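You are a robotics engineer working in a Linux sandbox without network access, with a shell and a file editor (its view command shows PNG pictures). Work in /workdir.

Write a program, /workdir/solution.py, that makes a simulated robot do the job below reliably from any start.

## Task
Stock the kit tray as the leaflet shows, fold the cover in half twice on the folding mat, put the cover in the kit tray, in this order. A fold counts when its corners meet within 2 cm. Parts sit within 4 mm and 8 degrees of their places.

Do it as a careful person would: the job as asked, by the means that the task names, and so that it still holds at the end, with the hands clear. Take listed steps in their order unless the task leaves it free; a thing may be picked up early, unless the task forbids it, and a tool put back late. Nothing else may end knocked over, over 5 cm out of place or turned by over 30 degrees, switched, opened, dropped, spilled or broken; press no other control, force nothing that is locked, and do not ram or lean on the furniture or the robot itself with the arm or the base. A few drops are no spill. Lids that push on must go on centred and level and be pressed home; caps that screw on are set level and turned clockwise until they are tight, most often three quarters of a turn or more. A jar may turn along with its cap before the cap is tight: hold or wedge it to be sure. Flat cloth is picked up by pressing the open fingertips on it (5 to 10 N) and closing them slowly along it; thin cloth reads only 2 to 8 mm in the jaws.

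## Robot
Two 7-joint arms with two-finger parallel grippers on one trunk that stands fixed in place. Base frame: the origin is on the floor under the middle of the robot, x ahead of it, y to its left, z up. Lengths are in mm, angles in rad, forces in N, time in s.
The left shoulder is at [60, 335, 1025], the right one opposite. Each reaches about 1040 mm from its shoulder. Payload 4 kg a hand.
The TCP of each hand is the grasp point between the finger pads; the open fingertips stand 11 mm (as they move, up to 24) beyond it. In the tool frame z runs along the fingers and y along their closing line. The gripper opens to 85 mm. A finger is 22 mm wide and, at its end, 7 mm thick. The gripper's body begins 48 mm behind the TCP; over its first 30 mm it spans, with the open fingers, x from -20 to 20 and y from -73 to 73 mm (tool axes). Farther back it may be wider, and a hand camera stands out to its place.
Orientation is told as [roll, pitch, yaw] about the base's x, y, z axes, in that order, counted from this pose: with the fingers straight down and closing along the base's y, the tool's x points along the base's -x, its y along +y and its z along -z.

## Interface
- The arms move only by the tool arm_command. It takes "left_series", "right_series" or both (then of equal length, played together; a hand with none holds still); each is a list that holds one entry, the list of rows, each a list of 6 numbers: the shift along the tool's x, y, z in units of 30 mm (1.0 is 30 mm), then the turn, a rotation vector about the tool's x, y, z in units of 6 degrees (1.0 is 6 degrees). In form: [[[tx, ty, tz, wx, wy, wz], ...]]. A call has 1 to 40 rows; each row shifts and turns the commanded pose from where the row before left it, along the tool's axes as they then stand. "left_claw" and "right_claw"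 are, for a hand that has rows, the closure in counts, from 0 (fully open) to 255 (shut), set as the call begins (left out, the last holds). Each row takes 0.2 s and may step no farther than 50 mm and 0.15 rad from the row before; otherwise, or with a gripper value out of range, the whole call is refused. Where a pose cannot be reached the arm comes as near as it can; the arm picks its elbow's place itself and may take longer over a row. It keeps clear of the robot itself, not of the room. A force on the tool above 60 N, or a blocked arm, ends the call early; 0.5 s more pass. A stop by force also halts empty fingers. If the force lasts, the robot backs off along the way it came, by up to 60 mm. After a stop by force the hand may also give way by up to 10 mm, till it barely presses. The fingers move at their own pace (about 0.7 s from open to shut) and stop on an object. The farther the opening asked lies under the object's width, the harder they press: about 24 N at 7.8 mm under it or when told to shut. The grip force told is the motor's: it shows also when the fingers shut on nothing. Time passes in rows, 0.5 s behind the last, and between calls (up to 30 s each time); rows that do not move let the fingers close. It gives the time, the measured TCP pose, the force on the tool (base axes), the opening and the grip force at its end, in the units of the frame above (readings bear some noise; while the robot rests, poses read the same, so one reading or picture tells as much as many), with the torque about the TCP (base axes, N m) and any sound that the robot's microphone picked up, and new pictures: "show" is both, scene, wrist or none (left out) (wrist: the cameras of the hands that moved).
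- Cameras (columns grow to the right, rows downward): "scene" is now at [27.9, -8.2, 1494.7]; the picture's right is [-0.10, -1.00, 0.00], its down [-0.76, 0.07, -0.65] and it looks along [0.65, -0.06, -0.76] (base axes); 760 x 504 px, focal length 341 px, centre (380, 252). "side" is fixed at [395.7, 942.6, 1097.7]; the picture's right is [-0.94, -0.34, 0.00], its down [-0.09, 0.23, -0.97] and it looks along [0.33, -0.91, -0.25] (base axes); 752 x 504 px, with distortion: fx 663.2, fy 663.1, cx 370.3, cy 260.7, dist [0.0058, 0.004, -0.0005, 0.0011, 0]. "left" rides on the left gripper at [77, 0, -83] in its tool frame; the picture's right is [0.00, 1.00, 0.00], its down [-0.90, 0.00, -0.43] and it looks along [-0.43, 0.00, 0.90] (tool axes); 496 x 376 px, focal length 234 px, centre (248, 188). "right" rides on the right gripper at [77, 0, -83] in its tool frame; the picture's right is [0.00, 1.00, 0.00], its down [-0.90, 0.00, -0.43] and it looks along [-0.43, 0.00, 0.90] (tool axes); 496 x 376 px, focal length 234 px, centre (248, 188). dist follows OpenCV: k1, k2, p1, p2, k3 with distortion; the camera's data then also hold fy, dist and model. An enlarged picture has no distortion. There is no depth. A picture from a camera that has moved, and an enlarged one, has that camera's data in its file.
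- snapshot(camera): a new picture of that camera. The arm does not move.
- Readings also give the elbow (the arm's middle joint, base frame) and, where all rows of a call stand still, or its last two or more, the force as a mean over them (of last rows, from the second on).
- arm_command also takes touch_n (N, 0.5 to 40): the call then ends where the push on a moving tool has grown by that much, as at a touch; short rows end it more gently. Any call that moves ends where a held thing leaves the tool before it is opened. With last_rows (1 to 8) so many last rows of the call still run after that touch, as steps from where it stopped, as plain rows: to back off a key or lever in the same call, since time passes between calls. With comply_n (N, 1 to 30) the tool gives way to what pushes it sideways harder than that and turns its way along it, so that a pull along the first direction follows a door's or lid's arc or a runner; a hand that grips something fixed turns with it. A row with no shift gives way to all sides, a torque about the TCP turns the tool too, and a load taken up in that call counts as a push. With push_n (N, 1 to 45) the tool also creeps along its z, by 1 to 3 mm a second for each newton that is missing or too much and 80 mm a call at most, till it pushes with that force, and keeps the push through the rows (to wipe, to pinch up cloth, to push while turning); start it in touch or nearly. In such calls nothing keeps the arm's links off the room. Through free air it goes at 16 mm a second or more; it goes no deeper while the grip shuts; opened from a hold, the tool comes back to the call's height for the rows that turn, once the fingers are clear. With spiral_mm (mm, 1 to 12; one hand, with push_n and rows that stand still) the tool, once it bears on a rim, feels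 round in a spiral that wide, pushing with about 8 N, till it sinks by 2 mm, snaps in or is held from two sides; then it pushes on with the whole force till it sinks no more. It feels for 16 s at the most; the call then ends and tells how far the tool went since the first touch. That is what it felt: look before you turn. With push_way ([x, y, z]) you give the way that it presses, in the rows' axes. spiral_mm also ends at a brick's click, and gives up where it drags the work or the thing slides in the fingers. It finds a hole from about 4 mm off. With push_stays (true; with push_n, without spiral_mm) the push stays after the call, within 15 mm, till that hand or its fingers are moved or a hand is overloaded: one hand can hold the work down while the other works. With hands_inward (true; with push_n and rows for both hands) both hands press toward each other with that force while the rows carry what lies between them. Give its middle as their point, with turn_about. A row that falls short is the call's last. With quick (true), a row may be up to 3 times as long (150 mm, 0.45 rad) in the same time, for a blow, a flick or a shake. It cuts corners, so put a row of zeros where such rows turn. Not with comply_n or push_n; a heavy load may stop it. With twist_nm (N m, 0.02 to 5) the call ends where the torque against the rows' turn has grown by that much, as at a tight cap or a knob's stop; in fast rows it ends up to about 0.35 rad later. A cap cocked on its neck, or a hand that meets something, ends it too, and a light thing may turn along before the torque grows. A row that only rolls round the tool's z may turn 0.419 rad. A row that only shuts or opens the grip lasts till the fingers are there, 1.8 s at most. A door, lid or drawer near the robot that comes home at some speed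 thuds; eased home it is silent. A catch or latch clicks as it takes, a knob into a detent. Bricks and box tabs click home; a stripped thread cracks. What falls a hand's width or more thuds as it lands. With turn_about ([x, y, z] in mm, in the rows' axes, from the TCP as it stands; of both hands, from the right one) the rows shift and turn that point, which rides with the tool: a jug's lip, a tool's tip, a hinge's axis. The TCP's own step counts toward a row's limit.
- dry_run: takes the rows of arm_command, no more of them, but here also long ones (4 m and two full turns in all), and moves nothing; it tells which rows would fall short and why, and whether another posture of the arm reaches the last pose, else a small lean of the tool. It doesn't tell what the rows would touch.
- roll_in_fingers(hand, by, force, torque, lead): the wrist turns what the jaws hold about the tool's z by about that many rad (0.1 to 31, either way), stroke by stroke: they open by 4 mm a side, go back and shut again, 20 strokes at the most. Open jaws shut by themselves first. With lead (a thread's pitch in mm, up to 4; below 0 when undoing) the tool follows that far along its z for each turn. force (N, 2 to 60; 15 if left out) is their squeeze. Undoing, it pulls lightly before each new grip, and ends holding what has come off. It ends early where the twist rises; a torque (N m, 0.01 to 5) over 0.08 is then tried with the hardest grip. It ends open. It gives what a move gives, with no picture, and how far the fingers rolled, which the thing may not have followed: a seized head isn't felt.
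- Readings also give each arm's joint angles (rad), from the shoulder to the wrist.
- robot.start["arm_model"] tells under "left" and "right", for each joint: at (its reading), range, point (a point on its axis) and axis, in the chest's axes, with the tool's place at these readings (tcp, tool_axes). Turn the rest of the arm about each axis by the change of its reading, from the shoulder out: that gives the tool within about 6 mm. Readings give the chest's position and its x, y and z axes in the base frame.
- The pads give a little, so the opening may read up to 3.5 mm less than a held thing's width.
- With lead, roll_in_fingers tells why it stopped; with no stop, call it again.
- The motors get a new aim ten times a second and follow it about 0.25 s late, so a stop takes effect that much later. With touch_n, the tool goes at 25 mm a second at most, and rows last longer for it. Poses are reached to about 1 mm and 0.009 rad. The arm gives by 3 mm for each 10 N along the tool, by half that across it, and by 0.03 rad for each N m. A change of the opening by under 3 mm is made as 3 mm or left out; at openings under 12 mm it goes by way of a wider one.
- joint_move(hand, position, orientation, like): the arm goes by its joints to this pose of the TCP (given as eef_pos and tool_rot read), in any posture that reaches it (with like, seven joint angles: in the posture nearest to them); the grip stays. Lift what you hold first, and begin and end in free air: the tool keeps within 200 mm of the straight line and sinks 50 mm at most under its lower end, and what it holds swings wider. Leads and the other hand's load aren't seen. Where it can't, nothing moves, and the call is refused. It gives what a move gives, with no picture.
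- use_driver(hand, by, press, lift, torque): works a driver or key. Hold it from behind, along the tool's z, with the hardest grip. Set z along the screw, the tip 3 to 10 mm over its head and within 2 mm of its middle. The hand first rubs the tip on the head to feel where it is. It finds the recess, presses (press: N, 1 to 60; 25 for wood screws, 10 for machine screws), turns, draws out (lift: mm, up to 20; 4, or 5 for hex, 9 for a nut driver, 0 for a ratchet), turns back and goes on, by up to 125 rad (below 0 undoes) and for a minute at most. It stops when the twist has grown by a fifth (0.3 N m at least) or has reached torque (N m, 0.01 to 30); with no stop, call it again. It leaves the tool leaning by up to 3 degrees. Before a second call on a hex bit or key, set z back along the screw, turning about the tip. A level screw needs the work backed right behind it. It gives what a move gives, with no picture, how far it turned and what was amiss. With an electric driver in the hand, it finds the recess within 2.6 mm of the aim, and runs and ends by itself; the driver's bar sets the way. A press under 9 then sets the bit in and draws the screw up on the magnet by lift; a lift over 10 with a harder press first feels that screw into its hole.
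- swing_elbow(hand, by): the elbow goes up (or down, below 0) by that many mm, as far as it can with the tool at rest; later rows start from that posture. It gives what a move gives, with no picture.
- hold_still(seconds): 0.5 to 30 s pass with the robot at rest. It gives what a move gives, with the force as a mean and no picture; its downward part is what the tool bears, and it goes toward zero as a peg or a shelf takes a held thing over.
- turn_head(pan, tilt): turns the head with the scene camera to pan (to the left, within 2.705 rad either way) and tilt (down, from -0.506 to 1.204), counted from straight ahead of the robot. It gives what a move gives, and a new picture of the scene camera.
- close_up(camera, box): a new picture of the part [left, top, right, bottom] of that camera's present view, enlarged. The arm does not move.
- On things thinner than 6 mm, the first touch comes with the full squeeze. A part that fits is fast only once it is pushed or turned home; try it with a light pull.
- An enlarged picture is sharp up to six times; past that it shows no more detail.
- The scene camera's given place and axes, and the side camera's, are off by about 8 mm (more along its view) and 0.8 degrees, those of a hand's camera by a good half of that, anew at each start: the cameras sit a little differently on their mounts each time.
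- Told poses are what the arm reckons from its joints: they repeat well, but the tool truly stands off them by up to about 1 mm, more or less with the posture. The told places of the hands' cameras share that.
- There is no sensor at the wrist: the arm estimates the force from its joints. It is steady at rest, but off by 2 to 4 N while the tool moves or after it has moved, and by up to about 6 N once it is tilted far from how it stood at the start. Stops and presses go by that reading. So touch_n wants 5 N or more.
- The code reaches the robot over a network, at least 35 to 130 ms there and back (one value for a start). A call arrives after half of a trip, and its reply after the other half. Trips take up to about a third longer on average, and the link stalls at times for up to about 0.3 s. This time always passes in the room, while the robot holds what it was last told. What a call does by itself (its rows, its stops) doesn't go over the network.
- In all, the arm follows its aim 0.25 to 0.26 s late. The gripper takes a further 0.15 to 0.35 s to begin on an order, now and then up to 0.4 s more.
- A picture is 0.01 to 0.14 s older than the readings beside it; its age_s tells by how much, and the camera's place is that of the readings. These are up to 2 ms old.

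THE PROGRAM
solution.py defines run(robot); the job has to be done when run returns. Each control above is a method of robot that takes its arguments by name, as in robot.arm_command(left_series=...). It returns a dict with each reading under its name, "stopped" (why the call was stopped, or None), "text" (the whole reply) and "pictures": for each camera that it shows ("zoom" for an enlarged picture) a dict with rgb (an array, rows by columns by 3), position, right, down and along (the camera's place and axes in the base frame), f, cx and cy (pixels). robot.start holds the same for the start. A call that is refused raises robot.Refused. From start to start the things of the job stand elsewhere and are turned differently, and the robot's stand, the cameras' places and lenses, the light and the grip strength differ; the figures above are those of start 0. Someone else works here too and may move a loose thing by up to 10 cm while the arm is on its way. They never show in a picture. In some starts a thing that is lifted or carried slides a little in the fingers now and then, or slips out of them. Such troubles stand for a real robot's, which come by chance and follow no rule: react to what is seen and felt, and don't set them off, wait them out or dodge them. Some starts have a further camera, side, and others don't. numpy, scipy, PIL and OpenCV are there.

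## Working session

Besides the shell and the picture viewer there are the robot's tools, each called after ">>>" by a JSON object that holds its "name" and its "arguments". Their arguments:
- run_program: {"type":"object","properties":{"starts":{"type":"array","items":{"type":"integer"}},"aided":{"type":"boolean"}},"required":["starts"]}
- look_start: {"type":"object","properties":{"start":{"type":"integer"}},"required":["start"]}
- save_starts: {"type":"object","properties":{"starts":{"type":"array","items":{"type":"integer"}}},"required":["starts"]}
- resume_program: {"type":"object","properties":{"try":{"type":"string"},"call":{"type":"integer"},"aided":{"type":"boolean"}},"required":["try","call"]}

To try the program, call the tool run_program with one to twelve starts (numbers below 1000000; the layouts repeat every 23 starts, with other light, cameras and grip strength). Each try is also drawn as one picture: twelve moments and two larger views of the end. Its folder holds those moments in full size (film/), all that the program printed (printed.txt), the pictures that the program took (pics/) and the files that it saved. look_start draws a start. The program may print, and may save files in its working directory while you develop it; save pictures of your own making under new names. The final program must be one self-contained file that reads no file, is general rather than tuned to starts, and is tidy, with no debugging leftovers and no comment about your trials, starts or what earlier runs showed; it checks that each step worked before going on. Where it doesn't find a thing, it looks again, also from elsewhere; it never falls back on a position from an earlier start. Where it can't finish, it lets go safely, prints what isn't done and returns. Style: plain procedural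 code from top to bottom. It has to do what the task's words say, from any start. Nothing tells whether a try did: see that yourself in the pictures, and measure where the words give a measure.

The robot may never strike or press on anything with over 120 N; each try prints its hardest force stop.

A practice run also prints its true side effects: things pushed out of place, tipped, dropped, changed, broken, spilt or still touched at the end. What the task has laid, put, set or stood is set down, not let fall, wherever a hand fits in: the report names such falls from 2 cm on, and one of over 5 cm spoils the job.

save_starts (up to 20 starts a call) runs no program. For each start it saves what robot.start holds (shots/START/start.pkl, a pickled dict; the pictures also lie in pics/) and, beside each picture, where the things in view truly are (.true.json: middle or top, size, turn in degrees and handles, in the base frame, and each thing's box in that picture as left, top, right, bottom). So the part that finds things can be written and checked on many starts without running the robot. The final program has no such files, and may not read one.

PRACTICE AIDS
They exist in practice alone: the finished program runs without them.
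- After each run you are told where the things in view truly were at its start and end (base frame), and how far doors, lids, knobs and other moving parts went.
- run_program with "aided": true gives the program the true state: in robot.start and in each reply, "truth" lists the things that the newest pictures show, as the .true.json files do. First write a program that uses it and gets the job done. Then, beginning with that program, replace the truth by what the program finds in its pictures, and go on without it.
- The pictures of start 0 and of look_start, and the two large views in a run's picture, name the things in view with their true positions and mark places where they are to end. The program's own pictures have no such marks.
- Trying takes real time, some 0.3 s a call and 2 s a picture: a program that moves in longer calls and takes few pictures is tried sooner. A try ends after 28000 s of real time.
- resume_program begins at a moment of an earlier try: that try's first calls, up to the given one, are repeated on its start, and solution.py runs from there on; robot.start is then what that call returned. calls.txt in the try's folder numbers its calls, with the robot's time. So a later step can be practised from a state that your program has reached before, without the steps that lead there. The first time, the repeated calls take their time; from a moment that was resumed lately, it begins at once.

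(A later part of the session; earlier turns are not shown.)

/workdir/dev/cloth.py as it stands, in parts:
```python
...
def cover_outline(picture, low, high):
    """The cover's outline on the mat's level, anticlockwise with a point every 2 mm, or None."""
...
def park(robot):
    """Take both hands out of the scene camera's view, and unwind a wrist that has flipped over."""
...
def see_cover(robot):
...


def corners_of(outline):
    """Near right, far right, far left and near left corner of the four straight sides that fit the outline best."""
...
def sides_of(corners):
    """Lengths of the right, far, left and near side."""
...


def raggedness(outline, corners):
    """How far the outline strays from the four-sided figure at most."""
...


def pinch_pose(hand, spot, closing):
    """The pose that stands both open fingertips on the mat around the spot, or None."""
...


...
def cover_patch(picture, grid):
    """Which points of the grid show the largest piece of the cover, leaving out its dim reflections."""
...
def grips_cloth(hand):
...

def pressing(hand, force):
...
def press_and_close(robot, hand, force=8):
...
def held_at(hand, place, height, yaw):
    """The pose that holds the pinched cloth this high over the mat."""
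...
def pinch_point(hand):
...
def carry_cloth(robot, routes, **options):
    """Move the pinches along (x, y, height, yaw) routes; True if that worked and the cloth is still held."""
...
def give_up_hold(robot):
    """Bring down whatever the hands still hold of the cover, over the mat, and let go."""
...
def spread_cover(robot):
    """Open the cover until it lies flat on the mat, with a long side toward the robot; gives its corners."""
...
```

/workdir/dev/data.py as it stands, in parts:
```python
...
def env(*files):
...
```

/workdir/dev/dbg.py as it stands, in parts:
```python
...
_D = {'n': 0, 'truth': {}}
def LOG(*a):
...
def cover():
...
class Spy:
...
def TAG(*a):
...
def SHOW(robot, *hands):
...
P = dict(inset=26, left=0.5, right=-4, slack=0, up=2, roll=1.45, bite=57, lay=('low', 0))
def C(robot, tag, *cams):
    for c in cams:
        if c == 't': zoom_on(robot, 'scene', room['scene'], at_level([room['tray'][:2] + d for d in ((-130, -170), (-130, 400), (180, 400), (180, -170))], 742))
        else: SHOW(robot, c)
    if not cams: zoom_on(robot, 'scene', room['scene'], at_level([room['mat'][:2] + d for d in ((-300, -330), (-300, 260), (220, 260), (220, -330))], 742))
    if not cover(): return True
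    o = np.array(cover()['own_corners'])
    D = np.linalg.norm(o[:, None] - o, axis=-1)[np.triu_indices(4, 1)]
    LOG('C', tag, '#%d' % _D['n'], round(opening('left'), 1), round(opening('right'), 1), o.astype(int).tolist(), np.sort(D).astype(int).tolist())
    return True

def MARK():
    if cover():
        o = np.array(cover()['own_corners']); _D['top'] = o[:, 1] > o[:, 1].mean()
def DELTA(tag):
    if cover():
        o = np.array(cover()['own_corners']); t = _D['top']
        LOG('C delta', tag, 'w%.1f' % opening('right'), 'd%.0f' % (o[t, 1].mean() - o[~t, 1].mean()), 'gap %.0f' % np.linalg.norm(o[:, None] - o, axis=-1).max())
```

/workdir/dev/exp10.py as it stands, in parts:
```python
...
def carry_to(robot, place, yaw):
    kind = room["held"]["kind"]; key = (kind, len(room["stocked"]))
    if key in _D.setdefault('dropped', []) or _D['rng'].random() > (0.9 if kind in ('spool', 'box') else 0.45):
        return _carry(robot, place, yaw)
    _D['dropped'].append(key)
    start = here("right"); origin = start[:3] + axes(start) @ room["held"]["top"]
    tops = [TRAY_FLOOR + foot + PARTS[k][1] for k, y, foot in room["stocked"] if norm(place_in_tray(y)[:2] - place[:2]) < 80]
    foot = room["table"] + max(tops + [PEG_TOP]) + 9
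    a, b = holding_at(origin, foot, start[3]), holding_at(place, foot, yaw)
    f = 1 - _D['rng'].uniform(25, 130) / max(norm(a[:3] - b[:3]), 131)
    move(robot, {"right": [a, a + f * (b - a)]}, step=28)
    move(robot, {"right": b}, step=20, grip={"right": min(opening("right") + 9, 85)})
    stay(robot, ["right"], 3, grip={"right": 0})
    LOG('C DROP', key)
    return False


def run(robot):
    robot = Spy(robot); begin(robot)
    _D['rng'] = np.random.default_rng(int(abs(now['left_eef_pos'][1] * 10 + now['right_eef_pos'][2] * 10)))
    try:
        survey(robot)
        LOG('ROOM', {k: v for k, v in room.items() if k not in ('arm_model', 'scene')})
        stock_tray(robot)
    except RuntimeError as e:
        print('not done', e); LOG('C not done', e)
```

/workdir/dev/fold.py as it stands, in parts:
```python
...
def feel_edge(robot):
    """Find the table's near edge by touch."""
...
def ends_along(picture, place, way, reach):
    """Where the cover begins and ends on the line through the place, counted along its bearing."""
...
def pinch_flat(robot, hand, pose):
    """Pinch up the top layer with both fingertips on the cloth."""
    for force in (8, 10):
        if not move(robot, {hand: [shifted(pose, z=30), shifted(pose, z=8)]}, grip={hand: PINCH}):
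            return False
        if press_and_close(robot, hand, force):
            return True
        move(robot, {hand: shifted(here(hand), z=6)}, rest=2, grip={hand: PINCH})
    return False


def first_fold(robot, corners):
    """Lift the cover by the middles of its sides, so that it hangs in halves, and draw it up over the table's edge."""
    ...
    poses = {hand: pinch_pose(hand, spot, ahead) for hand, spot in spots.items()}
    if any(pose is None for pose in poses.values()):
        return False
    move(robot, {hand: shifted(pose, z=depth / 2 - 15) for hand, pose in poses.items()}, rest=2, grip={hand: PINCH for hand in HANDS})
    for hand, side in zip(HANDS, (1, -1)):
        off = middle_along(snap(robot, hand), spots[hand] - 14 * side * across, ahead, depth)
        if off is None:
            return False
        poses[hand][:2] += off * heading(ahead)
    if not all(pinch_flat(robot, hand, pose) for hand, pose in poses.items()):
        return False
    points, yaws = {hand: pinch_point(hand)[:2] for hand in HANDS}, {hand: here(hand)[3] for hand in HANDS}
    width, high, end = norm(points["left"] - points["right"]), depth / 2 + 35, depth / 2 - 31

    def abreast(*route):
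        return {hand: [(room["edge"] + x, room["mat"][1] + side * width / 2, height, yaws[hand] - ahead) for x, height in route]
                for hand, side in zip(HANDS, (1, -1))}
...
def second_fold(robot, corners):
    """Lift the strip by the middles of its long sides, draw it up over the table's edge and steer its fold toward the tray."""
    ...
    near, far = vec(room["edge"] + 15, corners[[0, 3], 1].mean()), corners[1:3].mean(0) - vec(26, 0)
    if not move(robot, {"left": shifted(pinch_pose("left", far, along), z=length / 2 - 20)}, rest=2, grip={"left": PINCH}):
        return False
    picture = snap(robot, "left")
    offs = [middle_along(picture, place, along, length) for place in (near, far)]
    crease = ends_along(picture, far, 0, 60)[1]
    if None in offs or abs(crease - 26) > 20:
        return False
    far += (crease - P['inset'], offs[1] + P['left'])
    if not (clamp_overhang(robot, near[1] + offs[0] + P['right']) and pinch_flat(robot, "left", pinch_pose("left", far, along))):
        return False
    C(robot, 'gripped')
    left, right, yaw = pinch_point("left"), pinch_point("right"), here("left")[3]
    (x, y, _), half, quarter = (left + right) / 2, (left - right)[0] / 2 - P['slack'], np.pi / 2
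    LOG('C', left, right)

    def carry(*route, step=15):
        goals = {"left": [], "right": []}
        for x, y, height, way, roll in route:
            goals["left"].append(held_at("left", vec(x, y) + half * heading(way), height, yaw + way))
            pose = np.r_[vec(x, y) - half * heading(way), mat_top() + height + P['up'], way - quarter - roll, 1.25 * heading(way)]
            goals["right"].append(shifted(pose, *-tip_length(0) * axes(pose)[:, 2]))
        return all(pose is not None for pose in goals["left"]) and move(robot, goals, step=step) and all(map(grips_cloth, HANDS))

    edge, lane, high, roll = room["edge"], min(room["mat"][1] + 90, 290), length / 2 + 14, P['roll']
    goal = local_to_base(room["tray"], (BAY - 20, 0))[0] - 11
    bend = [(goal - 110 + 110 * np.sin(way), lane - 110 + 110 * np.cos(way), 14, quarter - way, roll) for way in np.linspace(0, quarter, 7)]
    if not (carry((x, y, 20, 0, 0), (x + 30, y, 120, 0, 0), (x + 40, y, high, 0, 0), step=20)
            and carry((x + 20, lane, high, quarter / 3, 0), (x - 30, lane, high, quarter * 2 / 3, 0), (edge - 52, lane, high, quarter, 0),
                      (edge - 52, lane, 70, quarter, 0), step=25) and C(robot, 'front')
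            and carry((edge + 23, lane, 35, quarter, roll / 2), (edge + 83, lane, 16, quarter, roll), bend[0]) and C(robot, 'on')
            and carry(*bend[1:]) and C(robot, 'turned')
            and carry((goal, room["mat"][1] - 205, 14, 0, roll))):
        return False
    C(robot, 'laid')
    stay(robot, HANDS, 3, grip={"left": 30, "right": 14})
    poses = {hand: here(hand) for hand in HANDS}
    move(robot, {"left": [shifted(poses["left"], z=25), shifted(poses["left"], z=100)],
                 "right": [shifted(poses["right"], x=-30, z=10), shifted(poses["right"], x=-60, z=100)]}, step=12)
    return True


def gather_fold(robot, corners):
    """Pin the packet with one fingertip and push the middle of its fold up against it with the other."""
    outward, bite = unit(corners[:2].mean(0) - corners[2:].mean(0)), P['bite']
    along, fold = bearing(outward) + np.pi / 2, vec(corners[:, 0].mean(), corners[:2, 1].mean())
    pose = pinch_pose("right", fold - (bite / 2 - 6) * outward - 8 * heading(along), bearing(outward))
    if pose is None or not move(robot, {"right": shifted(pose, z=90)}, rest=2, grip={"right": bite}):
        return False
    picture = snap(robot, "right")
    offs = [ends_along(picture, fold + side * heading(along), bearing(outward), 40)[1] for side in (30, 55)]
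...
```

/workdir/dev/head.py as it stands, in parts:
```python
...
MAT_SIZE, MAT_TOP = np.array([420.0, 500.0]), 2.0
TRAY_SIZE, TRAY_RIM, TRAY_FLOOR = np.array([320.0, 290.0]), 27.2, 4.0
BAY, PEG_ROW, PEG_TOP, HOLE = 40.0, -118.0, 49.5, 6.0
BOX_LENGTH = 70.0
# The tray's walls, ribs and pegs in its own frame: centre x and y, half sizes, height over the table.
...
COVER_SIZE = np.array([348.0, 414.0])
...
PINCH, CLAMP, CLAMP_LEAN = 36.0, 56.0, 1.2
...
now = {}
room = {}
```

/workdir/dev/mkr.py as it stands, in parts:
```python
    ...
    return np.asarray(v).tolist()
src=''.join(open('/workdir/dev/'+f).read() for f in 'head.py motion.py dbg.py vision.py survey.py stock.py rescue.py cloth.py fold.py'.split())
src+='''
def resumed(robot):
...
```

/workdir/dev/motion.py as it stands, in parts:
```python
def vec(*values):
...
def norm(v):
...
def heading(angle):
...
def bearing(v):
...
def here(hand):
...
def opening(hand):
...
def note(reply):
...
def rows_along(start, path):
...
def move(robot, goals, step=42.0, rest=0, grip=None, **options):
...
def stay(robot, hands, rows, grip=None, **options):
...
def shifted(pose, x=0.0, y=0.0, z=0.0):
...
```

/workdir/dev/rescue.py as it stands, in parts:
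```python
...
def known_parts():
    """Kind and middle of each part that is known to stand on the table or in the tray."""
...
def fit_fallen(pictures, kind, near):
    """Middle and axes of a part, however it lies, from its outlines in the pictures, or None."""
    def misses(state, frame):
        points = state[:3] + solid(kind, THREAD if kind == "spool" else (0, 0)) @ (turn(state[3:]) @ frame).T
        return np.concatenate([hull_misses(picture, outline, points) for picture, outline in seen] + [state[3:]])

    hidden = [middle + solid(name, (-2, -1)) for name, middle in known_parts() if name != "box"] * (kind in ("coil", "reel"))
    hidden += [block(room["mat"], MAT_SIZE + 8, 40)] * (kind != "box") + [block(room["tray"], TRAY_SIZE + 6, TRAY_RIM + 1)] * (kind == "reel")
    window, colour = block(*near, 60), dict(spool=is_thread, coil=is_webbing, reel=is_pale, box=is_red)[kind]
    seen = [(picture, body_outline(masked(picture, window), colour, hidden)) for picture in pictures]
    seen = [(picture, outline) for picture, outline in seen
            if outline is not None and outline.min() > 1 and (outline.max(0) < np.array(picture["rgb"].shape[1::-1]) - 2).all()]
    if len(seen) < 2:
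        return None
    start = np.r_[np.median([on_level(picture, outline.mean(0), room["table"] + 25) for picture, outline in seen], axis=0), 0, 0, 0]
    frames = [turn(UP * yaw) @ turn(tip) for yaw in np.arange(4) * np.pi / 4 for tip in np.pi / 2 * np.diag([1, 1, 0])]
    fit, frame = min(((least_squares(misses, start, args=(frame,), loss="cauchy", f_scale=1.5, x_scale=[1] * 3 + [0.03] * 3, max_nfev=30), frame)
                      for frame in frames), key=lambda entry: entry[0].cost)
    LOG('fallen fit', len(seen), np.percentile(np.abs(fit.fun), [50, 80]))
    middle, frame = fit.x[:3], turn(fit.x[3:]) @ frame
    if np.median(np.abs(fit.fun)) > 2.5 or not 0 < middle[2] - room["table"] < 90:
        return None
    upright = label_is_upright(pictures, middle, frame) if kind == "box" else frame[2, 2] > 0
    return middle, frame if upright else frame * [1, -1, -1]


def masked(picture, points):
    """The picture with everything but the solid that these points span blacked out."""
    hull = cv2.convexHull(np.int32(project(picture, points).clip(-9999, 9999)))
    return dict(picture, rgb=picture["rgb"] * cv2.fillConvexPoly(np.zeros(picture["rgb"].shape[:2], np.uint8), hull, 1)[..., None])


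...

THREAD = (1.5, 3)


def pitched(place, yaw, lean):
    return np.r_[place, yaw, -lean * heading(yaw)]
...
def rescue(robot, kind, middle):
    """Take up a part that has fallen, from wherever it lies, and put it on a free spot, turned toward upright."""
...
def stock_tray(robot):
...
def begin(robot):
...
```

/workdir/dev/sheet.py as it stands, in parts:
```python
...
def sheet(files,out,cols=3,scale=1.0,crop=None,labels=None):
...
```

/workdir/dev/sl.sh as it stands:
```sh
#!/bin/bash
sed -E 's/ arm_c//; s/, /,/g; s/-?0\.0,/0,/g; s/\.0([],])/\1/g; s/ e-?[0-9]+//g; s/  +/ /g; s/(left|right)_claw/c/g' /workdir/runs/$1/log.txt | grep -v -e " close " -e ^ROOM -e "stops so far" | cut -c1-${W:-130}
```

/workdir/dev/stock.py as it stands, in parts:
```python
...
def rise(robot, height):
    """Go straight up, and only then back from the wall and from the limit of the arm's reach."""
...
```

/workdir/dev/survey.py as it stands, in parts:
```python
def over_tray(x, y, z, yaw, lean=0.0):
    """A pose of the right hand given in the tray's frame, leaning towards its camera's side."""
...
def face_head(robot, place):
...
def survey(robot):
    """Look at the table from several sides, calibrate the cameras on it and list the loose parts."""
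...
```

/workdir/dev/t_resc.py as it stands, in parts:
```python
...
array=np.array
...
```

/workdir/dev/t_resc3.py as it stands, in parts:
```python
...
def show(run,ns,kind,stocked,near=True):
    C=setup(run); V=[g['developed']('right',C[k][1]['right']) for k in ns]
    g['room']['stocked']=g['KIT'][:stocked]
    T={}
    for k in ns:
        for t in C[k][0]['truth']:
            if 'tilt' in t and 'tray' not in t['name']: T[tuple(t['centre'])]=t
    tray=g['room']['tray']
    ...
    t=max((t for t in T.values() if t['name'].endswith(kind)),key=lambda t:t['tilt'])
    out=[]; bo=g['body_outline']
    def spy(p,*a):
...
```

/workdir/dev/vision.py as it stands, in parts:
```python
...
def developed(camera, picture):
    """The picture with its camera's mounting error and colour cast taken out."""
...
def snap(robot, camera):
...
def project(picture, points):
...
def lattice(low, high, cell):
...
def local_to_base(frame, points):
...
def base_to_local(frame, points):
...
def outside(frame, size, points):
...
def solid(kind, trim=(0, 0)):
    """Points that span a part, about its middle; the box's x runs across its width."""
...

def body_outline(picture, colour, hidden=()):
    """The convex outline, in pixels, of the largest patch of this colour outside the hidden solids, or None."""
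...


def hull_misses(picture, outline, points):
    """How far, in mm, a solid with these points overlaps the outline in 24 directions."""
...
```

View /tmp/a.png

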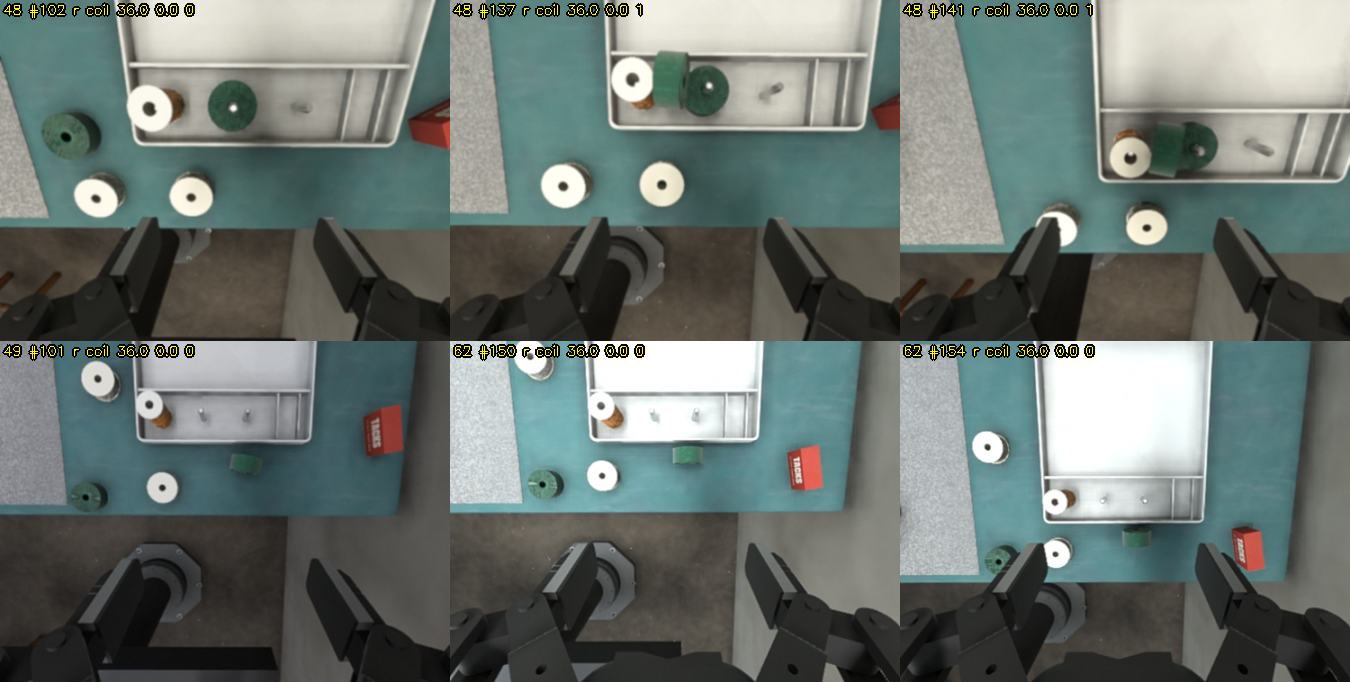

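```bash
cd /workdir/dev; sed -i "s/if 'tilt' in t and 'tray' not in t\['name'\]/if t['name'].split()[-1] in g['PARTS']/" t_resc3.py; python t_resc3.py
```

```text
045_start48 spool [577.0, -209.0, 758.0] 90 (array([ 576.22, -208.68,  759.7 ]), array([ 0.94, -0.34,  0.01]))
045_start49 spool [674.0, -291.0, 774.0] 67 (array([ 667.16, -288.98,  782.6 ]), array([ 0.64, -0.12,  0.76]))
045_start48 coil [664.0, -275.0, 791.0] 79 (array([ 664.77, -274.14,  791.71]), array([-0.07, -0.99,  0.13]))
045_start48 coil [664.0, -275.0, 791.0] 79 (array([ 663.66, -272.93,  791.98]), array([-0.08, -0.99,  0.1 ]))
045_start49 coil [581.0, -385.0, 765.0] 90 (array([ 581.6 , -386.46,  764.79]), array([-0.99,  0.15,  0.06]))
045_start62 coil [593.0, -471.0, 765.0] 90 (array([ 593.52, -471.49,  765.07]), array([-0.99,  0.01,  0.11]))
```

View /tmp/a.png

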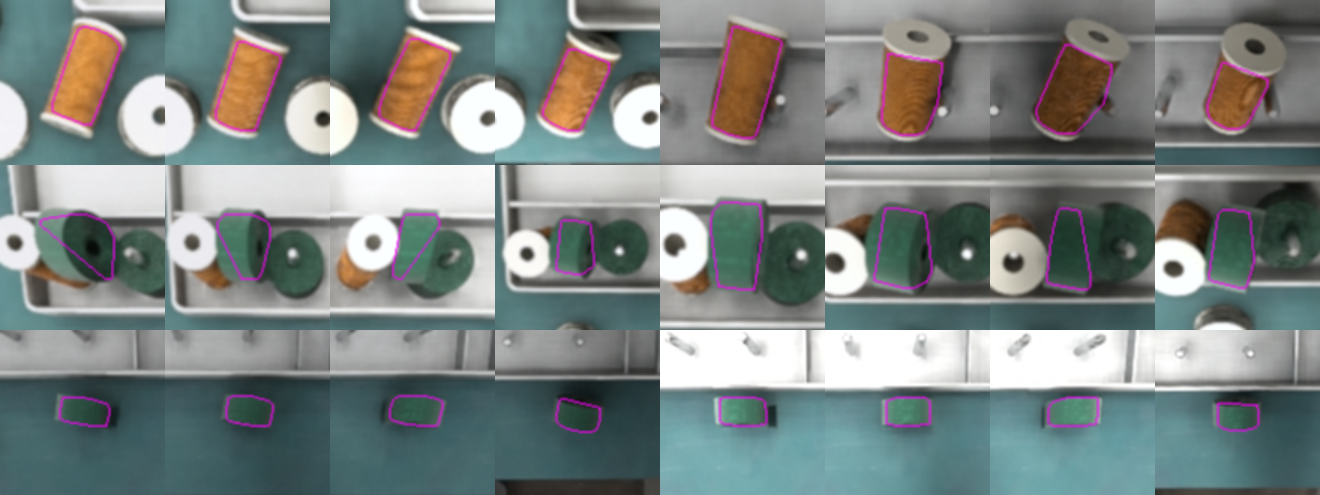

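```bash
cd /workdir/dev; python - <<'E'
s=open('rescue.py').read()
s=s.replace('''        return np.concatenate([hull_misses(picture, outline, points) for picture, outline in seen] + [state[3:]])''','''        overlaps = np.concatenate([hull_misses(picture, outline, points) for picture, outline in seen])
        return np.r_[np.minimum(overlaps, 0.4 * overlaps), state[3:]]''').replace('np.median(np.abs(fit.fun)) > 2.5','np.median(np.abs(fit.fun)) > 1.6')
open('rescue.py','w').write(s)
E
sed -i 's/for th in (.*/for th in ((2,2),(1.5,3),(1,2)):/' t_resc2.py; python t_resc2.py; python t_resc3.py | cut -c1-130; python - <<'E'
from data import *
g=env('head.py','motion.py','dbg.py','vision.py','survey.py','stock.py','cloth.py'); g['room']['table']=740
for m in (92,142,192,242,292):
  for dy in (196,215):
    o=[]
    for x in (720,740,760,787):
        r='-'
        for ch in np.arange(0,0.8,0.05):
            p=g['pinch_pose']('right',np.array([x,m-dy]),-ch)
            if p is not None and np.linalg.norm(p[4:])<0.55: r='%d: turn %.2f lean %.2f'%(x,ch,np.linalg.norm(p[4:])); break
        o.append(r)
    print(m,dy,*o,sep=' | ')
E
```

```text
(2, 2) 3/-1 7/-15 3/+1 2/-2 2/+4 1/-1 1/+5 2/-3 3/+6 0/-0 1/-1
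(1.5, 3) 3/-0 7/-15 3/+0 2/-4 2/+5 2/-2 2/+5 3/-3 3/+6 2/-1 2/-2
(1, 2) 7/-25 7/-19 4/-2 2/-3 3/+5 2/-0 2/+5 1/-3 5/+7 1/-1 2/-2
045_start48 spool [577.0, -209.0, 758.0] 90 (array([ 576.18, -208.47,  761.24]), array([ 0.94, -0.35,  0.01]))
045_start49 spool [674.0, -291.0, 774.0] 67 (array([ 669.04, -291.13,  779.62]), array([ 0.75, -0.22,  0.62]))
045_start48 coil [664.0, -275.0, 791.0] 79 (array([ 664.97, -274.32,  792.27]), array([-0.11, -0.98,  0.17]))
045_start48 coil [664.0, -275.0, 791.0] 79 (array([ 663.7 , -272.99,  792.92]), array([-0.05, -0.99,  0.14]))
045_start49 coil [581.0, -385.0, 765.0] 90 (array([ 581.62, -386.28,  766.44]), array([-0.99,  0.15,  0.07]))
045_start62 coil [593.0, -471.0, 765.0] 90 (array([ 593.39, -471.55,  765.7 ]), array([-0.99,  0.02,  0.12]))
92 | 196 | 720: turn 0.00 lean 0.00 | 740: turn 0.00 lean 0.08 | 760: turn 0.00 lean 0.30 | 787: turn 0.10 lean 0.48
92 | 215 | 720: turn 0.00 lean 0.00 | 740: turn 0.00 lean 0.04 | 760: turn 0.00 lean 0.26 | 787: turn 0.10 lean 0.46
142 | 196 | 720: turn 0.00 lean 0.06 | 740: turn 0.00 lean 0.22 | 760: turn 0.00 lean 0.44 | 787: turn 0.15 lean 0.48
142 | 215 | 720: turn 0.00 lean 0.00 | 740: turn 0.00 lean 0.18 | 760: turn 0.00 lean 0.38 | 787: turn 0.10 lean 0.54
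192 | 196 | 720: turn 0.00 lean 0.20 | 740: turn 0.00 lean 0.36 | 760: turn 0.05 lean 0.48 | 787: turn 0.20 lean 0.52
192 | 215 | 720: turn 0.00 lean 0.16 | 740: turn 0.00 lean 0.30 | 760: turn 0.00 lean 0.50 | 787: turn 0.15 lean 0.54
242 | 196 | 720: turn 0.00 lean 0.34 | 740: turn 0.00 lean 0.50 | 760: turn 0.10 lean 0.54 | 787: turn 0.30 lean 0.52
242 | 215 | 720: turn 0.00 lean 0.30 | 740: turn 0.00 lean 0.44 | 760: turn 0.10 lean 0.48 | 787: turn 0.25 lean 0.52
292 | 196 | 720: turn 0.00 lean 0.48 | 740: turn 0.10 lean 0.52 | 760: turn 0.20 lean 0.54 | 787: turn 0.40 lean 0.54
292 | 215 | 720: turn 0.00 lean 0.44 | 740: turn 0.05 lean 0.52 | 760: turn 0.15 lean 0.54 | 787: turn 0.35 lean 0.54
```

```bash
cd /workdir; python - <<'E'
s=open('dev/fold.py').read()
s=s[:s.index('def gather_fold')]
s=s.replace("poses[hand][:2] += off * heading(ahead)","poses[hand][:2] += (off - 2) * heading(ahead)")
s=s.replace("far += (crease - P['inset'], offs[1] + P['left'])","far += (crease - 26, offs[1] + 2.7)").replace("offs[0] + P['right']","offs[0] - 0.5")
s=s.replace(" / 2 - P['slack']"," / 2").replace("height + P['up']","height + 2").replace("P['roll']","1.45")
s=s.replace('''goal = local_to_base(room["tray"], (BAY - 20, 0))[0] - 11''','''goal = room["tray"][0] + 9 - 0.3 * max(room["mat"][1] - 170, 0)''').replace('room["mat"][1] - 205, 14','room["mat"][1] - 218, 14')
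s=s.replace('''        if not move(robot, {hand: [shifted(pose, z=30), shifted(pose, z=8)]}, grip={hand: PINCH}):
            return False
''','''        if not move(robot, {hand: [shifted(pose, z=30), shifted(pose, z=8)]}, grip={hand: PINCH}):
            return False
''')
s+='''def packet_frame(corners):
    """The frame at the packet's loose corners: x along its open side, away from the robot, and y away from the last fold."""
    return np.r_[corners[3], bearing(corners[2:].mean(0) - corners[:2].mean(0)) - np.pi / 2]


def pin_top(robot, frame):
    """Stand the left hand's shut fingertips on the packet near its loose corners, with the camera beyond them."""
    pose = held_at("left", local_to_base(frame, (30, -46)), 16, 1.5 * np.pi + frame[2])
    if pose is None or not move(robot, {"left": [shifted(pose, z=70), shifted(pose, z=12)]}, grip={"left": 0}):
        return False
    stay(robot, ["left"], 8, push_stays=True, **pressing("left", 6))
    return True


def slide_top(robot, frame, distance):
    """Draw the top layer this far away from the last fold with the pressed fingertips."""
    start, count = here("left"), int(abs(distance) / 4) + 1
    path = [shifted(start, *min(row / count, 1) * distance * heading(frame[2] + np.pi / 2)) for row in range(1, count + 3)]
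    note(robot.arm_command(left_series=[rows_along(start, path)], push_stays=True, **pressing("left", 0), ) if False else
         robot.arm_command(left_series=[rows_along(start, path)], push_stays=True, **room["press"]))


def tidy_packet(robot, corners):
    """The outer layer may have slack in the fold: stroke it out until it shows beyond the others, then back into line."""
    def extent():
        return ends_along(snap(robot, "left"), local_to_base(frame, (18, 0)), frame[2] + np.pi / 2, 45)[1]

    frame = packet_frame(corners)
    if pin_top(robot, frame):
        first = extent(); DELTA('pinned')
        for stroke in range(5):
            slide_top(robot, frame, 7)
            gain = extent() - first; DELTA('stroke %d gain %.1f' % (stroke, gain))
            if gain > 3.5:
                break
        slide_top(robot, frame, -0.85 * (gain + 3) if gain > 3.5 else -28)
    carry_cloth(robot, {"left": [(*pinch_point("left")[:2], 120, here("left")[3])]}, step=20); DELTA('tidy')


def pinch_fold(robot, corners, inset):
    """Pinch along the middle of the last fold, which gathers all layers, while the left hand pins the loose corners."""
    frame, fold = packet_frame(corners), vec(corners[:, 0].mean(), corners[:2, 1].mean())
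    inward = heading(frame[2] + np.pi / 2)
    poses = [pinch_pose("right", fold + inset * inward, frame[2] - change) for change in np.arange(0, 0.8, 0.05)]
    pose = next((pose for pose in poses if pose is not None and norm(pose[4:]) < 0.55), None)
    if pose is None or not move(robot, {"right": shifted(pose, z=90)}, rest=2, grip={"right": PINCH}):
        return False
    pose = shifted(pose, *inward * ends_along(snap(robot, "right"), fold, bearing(inward), 40)[0])
    pinned = outside(room["mat"], MAT_SIZE, fold) < 0 and pin_top(robot, frame)
    move(robot, {"right": shifted(pose, z=40)})
    move(robot, {"right": shifted(pose, z=10)}, step=5, touch_n=7)
    holds = press_and_close(robot, "right"); DELTA('pinched')
    if pinned:
        slide_top(robot, frame, 7 * holds)
        carry_cloth(robot, {"left": [(*pinch_point("left")[:2], 120, here("left")[3])]}, step=20); DELTA('unpinned')
    return holds


def draw_into_bay(robot):
    """Draw the packet, held low by its fold, over the rim into the tray's large bay."""
    rim, start = TRAY_SIZE[1] / 2, here("right")
    x, y = base_to_local(room["tray"], pinch_point("right"))
    stations = [(0.25, rim + 65, 34), (0.2, rim + 35, 42), (0.1, rim - 30, 42), (0, rim - 110, 25), (0, -62, 16), (0, -82, 14)]
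    route = [(*local_to_base(room["tray"], (BAY - 4 + over * (BAY - 4 - x), along)), height, start[3])
             for over, along, height in stations if along < max(y - 25, -70)]
    if move(robot, {"right": shifted(start, z=12)}, step=8):
        DELTA('lifted'); carry_cloth(robot, {"right": route}, step=15); DELTA('in')


def see_packet(robot):
    """The cover's outline anywhere between the mat and the tray, seen from the right hand, or None."""
    move(robot, {"right": over_tray(-90, 100, 330, -np.pi, 0.3)}, rest=2, grip={"right": 85})
    picture = snap(robot, "right")
    cv2.fillConvexPoly(picture["rgb"], pixel_hull(picture, known_parts()[0][1] + solid("spool", (-2, 0))), (0, 0, 0)) if room["stocked"] else 0
    return cover_outline(picture, room["tray"][:2] - 220, room["mat"][:2] + MAT_SIZE / 2)


def is_rectangle(outline, size):
    corners = corners_of(outline)
    excess = sides_of(corners).reshape(2, 2) - size
    LOG('C quad', corners.astype(int).tolist(), excess.ravel(), 'ragged %.1f' % raggedness(outline, corners))
    return raggedness(outline, corners) < 35 and np.abs(excess).max() < 30


def stow_cover(robot, corners):
    """Bring the packet into the tray. True once it lies there; False if it has come apart and is back on the mat."""
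    bay = np.r_[local_to_base(room["tray"], (BAY, 0)), room["tray"][2]]
    for attempt in range(6):
        TAG('stow', attempt)
        if pinch_fold(robot, corners, 9 + 3 * (attempt % 3)):
            draw_into_bay(robot)
        stay(robot, ["right"], 3, grip={"right": 26 if grips_cloth("right") else PINCH})
        rise(robot, 150)
        outline = see_packet(robot); DELTA('end'); C(robot, 'end', 'none')
        if outline is None:
            break
        LOG('C bay', outside(bay, BAY_SIZE, outline).max())
        corners = corners_of(outline)
        if not is_rectangle(outline, COVER_SIZE / 2):
            return False
        if outside(bay, BAY_SIZE, outline).max() < 6:
            return True
    raise RuntimeError("the folded cover could not be put into the tray")


def fold_cover(robot):
    """Spread the cover and fold it twice; gives the packet's corners, or None."""
    corners = spread_cover(robot)
    C(robot, 'flat'); MARK()
    TAG('fold 1')
    if not first_fold(robot, corners):
        return None
    outline = see_cover(robot); C(robot, 'strip')
    if not is_rectangle(outline, COVER_SIZE / (2, 1)):
        return None
    TAG('fold 2')
    if not second_fold(robot, corners_of(outline)):
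        return None
    outline = see_cover(robot); C(robot, 'packet')
    if not is_rectangle(outline, COVER_SIZE / 2):
        return None
    TAG('tidy')
    tidy_packet(robot, corners_of(outline))
    outline = see_cover(robot); C(robot, 'tidy')
    return corners_of(outline) if is_rectangle(outline, COVER_SIZE / 2) else None
'''
s=s.replace('''    stay(robot, ["left"], 8, push_stays=True, **pressing("left", 6))
''','''    room["press"] = dict(pressing("left", 6), push_stays=True)
    stay(robot, ["left"], 8, **room["press"])
''')
a=s.index('    note(robot.arm_command(left_series=[rows_along(start, path)], push_stays'); b=s.index('def tidy_packet')
s=s[:a]+'    note(robot.arm_command(left_series=[rows_along(start, path)], **room["press"]))\n\n\n'+s[b:]
s=s.replace(''' and C(robot, 'front')''','').replace(''' and C(robot, 'on')''','').replace(''' and C(robot, 'turned')''','').replace("    C(robot, 'laid')\n",'').replace("    C(robot, 'gripped')\n",'').replace("    LOG('C', left, right)\n",'')
open('dev/fold.py','w').write(s)

s=open('dev/vision.py').read()
s=s.replace('cv2.convexHull(np.int32(project(picture, points).clip(-9999, 9999)))','pixel_hull(picture, points)')
s=s.replace('def body_outline','''def pixel_hull(picture, points):
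    return cv2.convexHull(np.int32(project(picture, points).clip(-9999, 9999)))


def body_outline''')
open('dev/vision.py','w').write(s)
s=open('dev/rescue.py').read()
s=s.replace('''    hull = cv2.convexHull(np.int32(project(picture, points).clip(-9999, 9999)))
    return dict(picture, rgb=picture["rgb"] * cv2.fillConvexPoly(np.zeros(picture["rgb"].shape[:2], np.uint8), hull, 1)[..., None])''','''    mask = cv2.fillConvexPoly(np.zeros(picture["rgb"].shape[:2], np.uint8), pixel_hull(picture, points), 1)
    return dict(picture, rgb=picture["rgb"] * mask[..., None])''').replace('THREAD = (1.5, 3)\n\n\n','').replace('THREAD if kind == "spool" else (0, 0)','(2, 2.5) if kind == "spool" else (0, 0)')
open('dev/rescue.py','w').write(s)
s=open('dev/head.py').read()
s=s.replace('BOX_LENGTH = 70.0','BAY_SIZE, BOX_LENGTH = np.array([232.0, 282.0]), 70.0'); open('dev/head.py','w').write(s)
s=open('dev/dbg.py').read()
s=s[:s.index('def MARK')]+'''def MARK():
    if cover():
        o = np.array(cover()['own_corners']); _D['idx'] = [int(np.argmax((o - o.mean(0))[:, :2] @ w)) for w in ((-1, -1), (1, -1), (1, 1), (-1, 1))]
def DELTA(tag):
    if cover() and 'idx' in _D:
        o = np.array(cover()['own_corners'])[_D['idx']]
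        LOG('C delta', tag, 'w%.1f' % opening('right'), '%d,%d' % tuple(o[0, :2]), *['%d,%d,%d' % tuple(p - o[0]) for p in o[1:]], 'gap %.0f' % np.linalg.norm(o[:, None] - o, axis=-1).max())
'''
s=s.replace("        else: SHOW(robot, c)","        elif c != 'none': SHOW(robot, c)")
open('dev/dbg.py','w').write(s)
s=open('dev/exp10.py').read()
s=s[:s.index('def run')].replace("(0.9 if kind in ('spool', 'box') else 0.45)","dict(spool=0.15, box=0.7, coil=0.35, reel=0.5)[kind]")+'''def run(robot):
    robot = Spy(robot); begin(robot)
    _D['rng'] = np.random.default_rng(int(abs(now['left_eef_pos'][1] * 10 + now['right_eef_pos'][2] * 10)))
    survey(robot)
    LOG('ROOM', {k: v for k, v in room.items() if k not in ('arm_model', 'scene')})
    try:
        stock_tray(robot)
    except RuntimeError as e:
        print('not done', e); LOG('C not done', e)
    try:
        TAG('edge')
        park(robot)
        feel_edge(robot)
        room["scene"] = developed("scene", face_head(robot, room["mat"][:2] - vec(0, 100)))
        LOG('ROOM', {k: v for k, v in room.items() if k not in ('arm_model', 'scene')})
        for attempt in range(2):
            packet = fold_cover(robot)
            if packet is not None:
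                break
            print('fold failed'); give_up_hold(robot)
        else:
            return
        print('stowed', stow_cover(robot, packet))
    except RuntimeError as e:
        print('not done', e); LOG('C not done', e)
'''
open('dev/exp11.py','w').write(s)
E
grep -n "truth" dev/dbg.py | head -3; grep -c '"truth": \[' runs/045_start48/calls.jsonl; cat > dev/x20.py <<'E'


def run(robot):
    robot = resumed(robot)
    outline = see_cover(robot); _D['idx'] = IDX; DELTA('start')
    tidy_packet(robot, corners_of(outline))
    outline = see_cover(robot); C(robot, 'tidy')
    print(stow_cover(robot, corners_of(outline)))
E
python - <<'E'
import re,numpy as np
for r in ('038_start29','038_start43'):
    l=[l for l in open('/workdir/runs/%s/log.txt'%r) if l.startswith('C flat')][-1]
    o=np.array(eval(re.search(r'\[\[.*?\]\]',l).group(0)),float); print(r,[int(np.argmax((o - o.mean(0))[:, :2] @ w)) for w in ((-1, -1), (1, -1), (1, 1), (-1, 1))])
E
```

```text
5:_D = {'n': 0, 'truth': {}}
9:    return _D['truth'].get('cover')
13:        for t in robot.start.get('truth') or []: _D['truth'][t['name']] = t
209
038_start29 [2, 1, 0, 3]
038_start43 [2, 1, 0, 3]
```

```bash
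cd /workdir; IDX=$(python - <<'E'
import re,numpy as np
l=[l for l in open('/workdir/runs/038_start34/log.txt') if l.startswith('C flat')][-1]
o=np.array(eval(re.search(r'\[\[.*?\]\]',l).group(0)),float); print([int(np.argmax((o - o.mean(0))[:, :2] @ w)) for w in ((-1, -1), (1, -1), (1, 1), (-1, 1))])
E
); echo "IDX = $IDX" >> dev/x20.py; python dev/mkr.py 038_start34 x20.py
```

```text
(no output)
```

>>> {"name": "resume_program", "arguments": {"try": "038_start34", "call": 133, "aided": true}}

```text
start 34: the program ran to its end; ended at 336 s after 33 calls; force stops 0; side effects: none; picture: runs/046_start34/film.png
truly, at the start (base frame, mm): thread spool middle [510.0, -126.0, 773.0], turned -164.0 degrees; webbing coil middle [669.0, -123.0, 752.0], turned 0.0 degrees; piping reel middle [588.0, -147.0, 752.0], turned -96.0 degrees; webbing coil middle [564.0, -449.0, 752.0], turned 155.0 degrees; piping reel middle [559.0, -267.0, 752.0], turned -110.0 degrees; tack box middle [578.0, -564.0, 762.0], turned -10.0 degrees; cover middle [675.0, 274.0, 764.0], its own corners [[758.0, 306.0, 743.0], [704.0, 183.0, 743.0], [708.0, 241.0, 784.0], [574.0, 354.0, 743.0]], 23% lying open; folding mat top [718.0, 192.0, 742.0], turned -90.0 degrees; kit tray top [818.0, -348.0, 744.0], turned -90.0 degrees; kit tray middle [778.0, -348.0, 765.0], turned -90.0 degrees
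truly, at the end (base frame, mm): thread spool middle [510.0, -126.0, 773.0], turned -164.0 degrees; webbing coil middle [669.0, -123.0, 752.0], turned 0.0 degrees; piping reel middle [588.0, -147.0, 752.0], turned -96.0 degrees; webbing coil middle [564.0, -449.0, 752.0], turned 155.0 degrees; piping reel middle [559.0, -267.0, 752.0], turned -110.0 degrees; tack box middle [578.0, -564.0, 762.0], turned -10.0 degrees; cover middle [813.0, -344.0, 748.0], its own corners [[735.0, -243.0, 749.0], [724.0, -248.0, 745.0], [725.0, -251.0, 747.0], [736.0, -243.0, 747.0]], 25% lying open; folding mat top [718.0, 192.0, 742.0], turned -90.0 degrees; kit tray top [818.0, -348.0, 744.0], turned -90.0 degrees; kit tray middle [778.0, -348.0, 765.0], turned -90.0 degrees
True
```

```bash
cd /workdir; W=150 dev/sl.sh $(ls runs | tail -1) | grep "^C\|^==\|!\|push" | cut -c1-150 | sed 's/push_stays=True//' | head -60
```

```text
C delta start w36.4 689,164 1,-1,2 11,7,2 10,8,3 gap 13
#7 288.7 8 push_n=6.6  |l [718.2,129.7,774] r[0,0,-1.55] F[-0.8,0.6,2.2] w0.0
C along [706.35 175.08] 1.6 [-45. -3.5]
C delta pinned w36.4 689,164 1,-1,2 11,8,2 9,8,5 gap 14
#9 290.1 4 push_n=6.6  |l [719,136.3,770] r[0,0,-1.55] F[-2.2,-1,4.3] w0.0
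C along [706.35 175.08] 1.6 [-41.5 -1. ]
C delta stroke 0 gain 2.5 w36.4 689,164 1,-1,5 12,11,3 11,14,8 gap 20
#11 291.6 4 push_n=6.6  |l [719.1,140.2,770.1] r[0.01,0,-1.55] F[0.4,-3,6.1] w0.0
C along [706.35 175.08] 1.6 [-38. 1.5]
C delta stroke 1 gain 5.0 w36.4 689,164 1,0,5 12,12,2 11,18,7 gap 22
#13 293.0 4 push_n=6.6  |l [719.2,138.9,770.1] r[0,0,-1.54] F[-2.2,2.1,7.6] w0.0
C delta tidy w36.4 689,164 1,0,2 11,11,0 11,16,2 gap 20
C tidy #17 36.0 36.4 [[700,180,745],[689,164,743],[690,164,745],[700,175,743]] [2,5,15,15,18,19]
== stow 0
C along [781.6 -29.07] 1.59 [-3. 40.]
#21 310.0 8 push_n=5.9  |l [719.1,136,770.4] r[0,0.01,-1.55] F[-0.8,0.5,3.8] w0.0
#24 314.6 7 push_n=10.8 |r [781.6,-29,769.7] r[0,0.52,-1.7] F[1.3,-3.2,7.1] w36.7
#25 319.0 4 push_n=10.8 c=255 |r [782.9,-27.7,770.9] r[0.01,0.53,-1.7] F[0.6,-1.6,11.3] w3.6
C delta pinched w3.6 689,164 1,-1,5 11,11,5 10,14,6 gap 18
#26 320.3 4 push_n=5.9  |l [719.6,139.6,770] r[0,0,-1.55] F[-0.3,-3.3,3.6] w0.0
C delta unpinned w3.6 689,164 1,-1,2 12,10,0 14,9,3 gap 17
C delta lifted w3.2 689,164 1,-1,2 12,10,0 14,9,3 gap 17
C delta in w3.2 724,-248 1,-3,2 12,5,2 11,5,4 gap 14
C delta end w85.2 724,-248 1,-3,2 12,5,2 11,5,4 gap 14
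C end #33 0.0 85.2 [[735,-243,749],[724,-248,745],[725,-251,747],[736,-243,747]] [2,3,12,12,13,13]
C bay -22.0
C quad [[733,-455],[892,-450],[913,-246],[722,-242]] [-14.63 -2.27 16.74 6.87] ragged 7.0
```

```bash
cd /workdir/dev; python - <<'E'
import glob,cv2,numpy as np
from sheet import sheet
f=sorted(glob.glob('/workdir/runs/046_start34/pics/*left.png')); print(f)
F=[cv2.resize(cv2.imread(x)[60:330,100:400],None,fx=1.4,fy=1.4,interpolation=cv2.INTER_CUBIC) for x in f[-3:]]
sheet(F,'/tmp/a.png',3,1.0,labels=['a','b','c'])
E
```

```text
['/workdir/runs/046_start34/pics/175_left.png', '/workdir/runs/046_start34/pics/177_left.png', '/workdir/runs/046_start34/pics/179_left.png']
```

View /tmp/a.png

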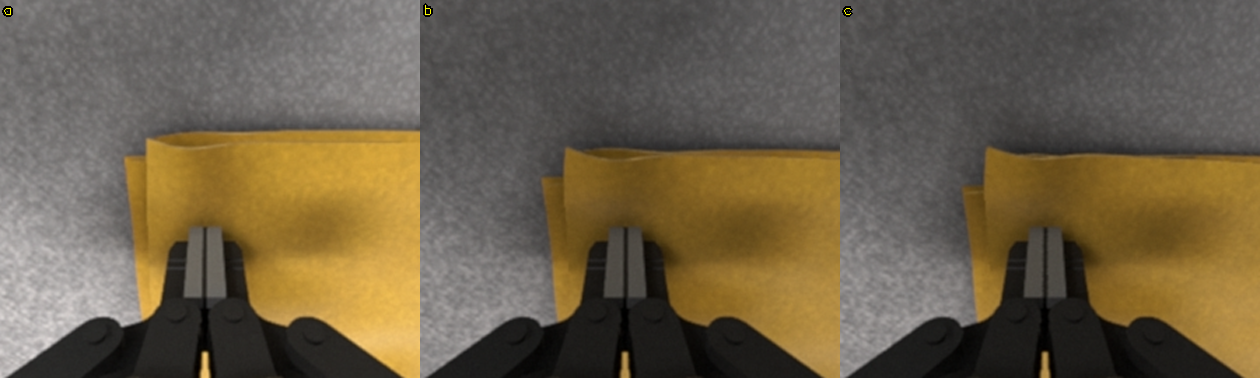

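```bash
cd /workdir; python - <<'E'
s=open('dev/fold.py').read()
s=s.replace('''        return ends_along(snap(robot, "left"), local_to_base(frame, (18, 0)), frame[2] + np.pi / 2, 45)[1]
''','''        grid = lattice((0, -45), (32, 45), 0.5)
        return grid[cover_patch(snap(robot, "left"), local_to_base(frame, grid)), 1].max(initial=-45)
''').replace('''            slide_top(robot, frame, 7)
''','''            slide_top(robot, frame, 7.5)
''').replace('if gain > 3.5:','if gain > 2.5:').replace('-0.85 * (gain + 3) if gain > 3.5 else -28','-gain - 5.5 if gain > 2.5 else -30')
open('dev/fold.py','w').write(s)
E
dev/mk.sh dev/head.py dev/motion.py dev/dbg.py dev/vision.py dev/survey.py dev/stock.py dev/rescue.py dev/cloth.py dev/fold.py dev/exp11.py
```

```text
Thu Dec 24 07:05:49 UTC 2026
```

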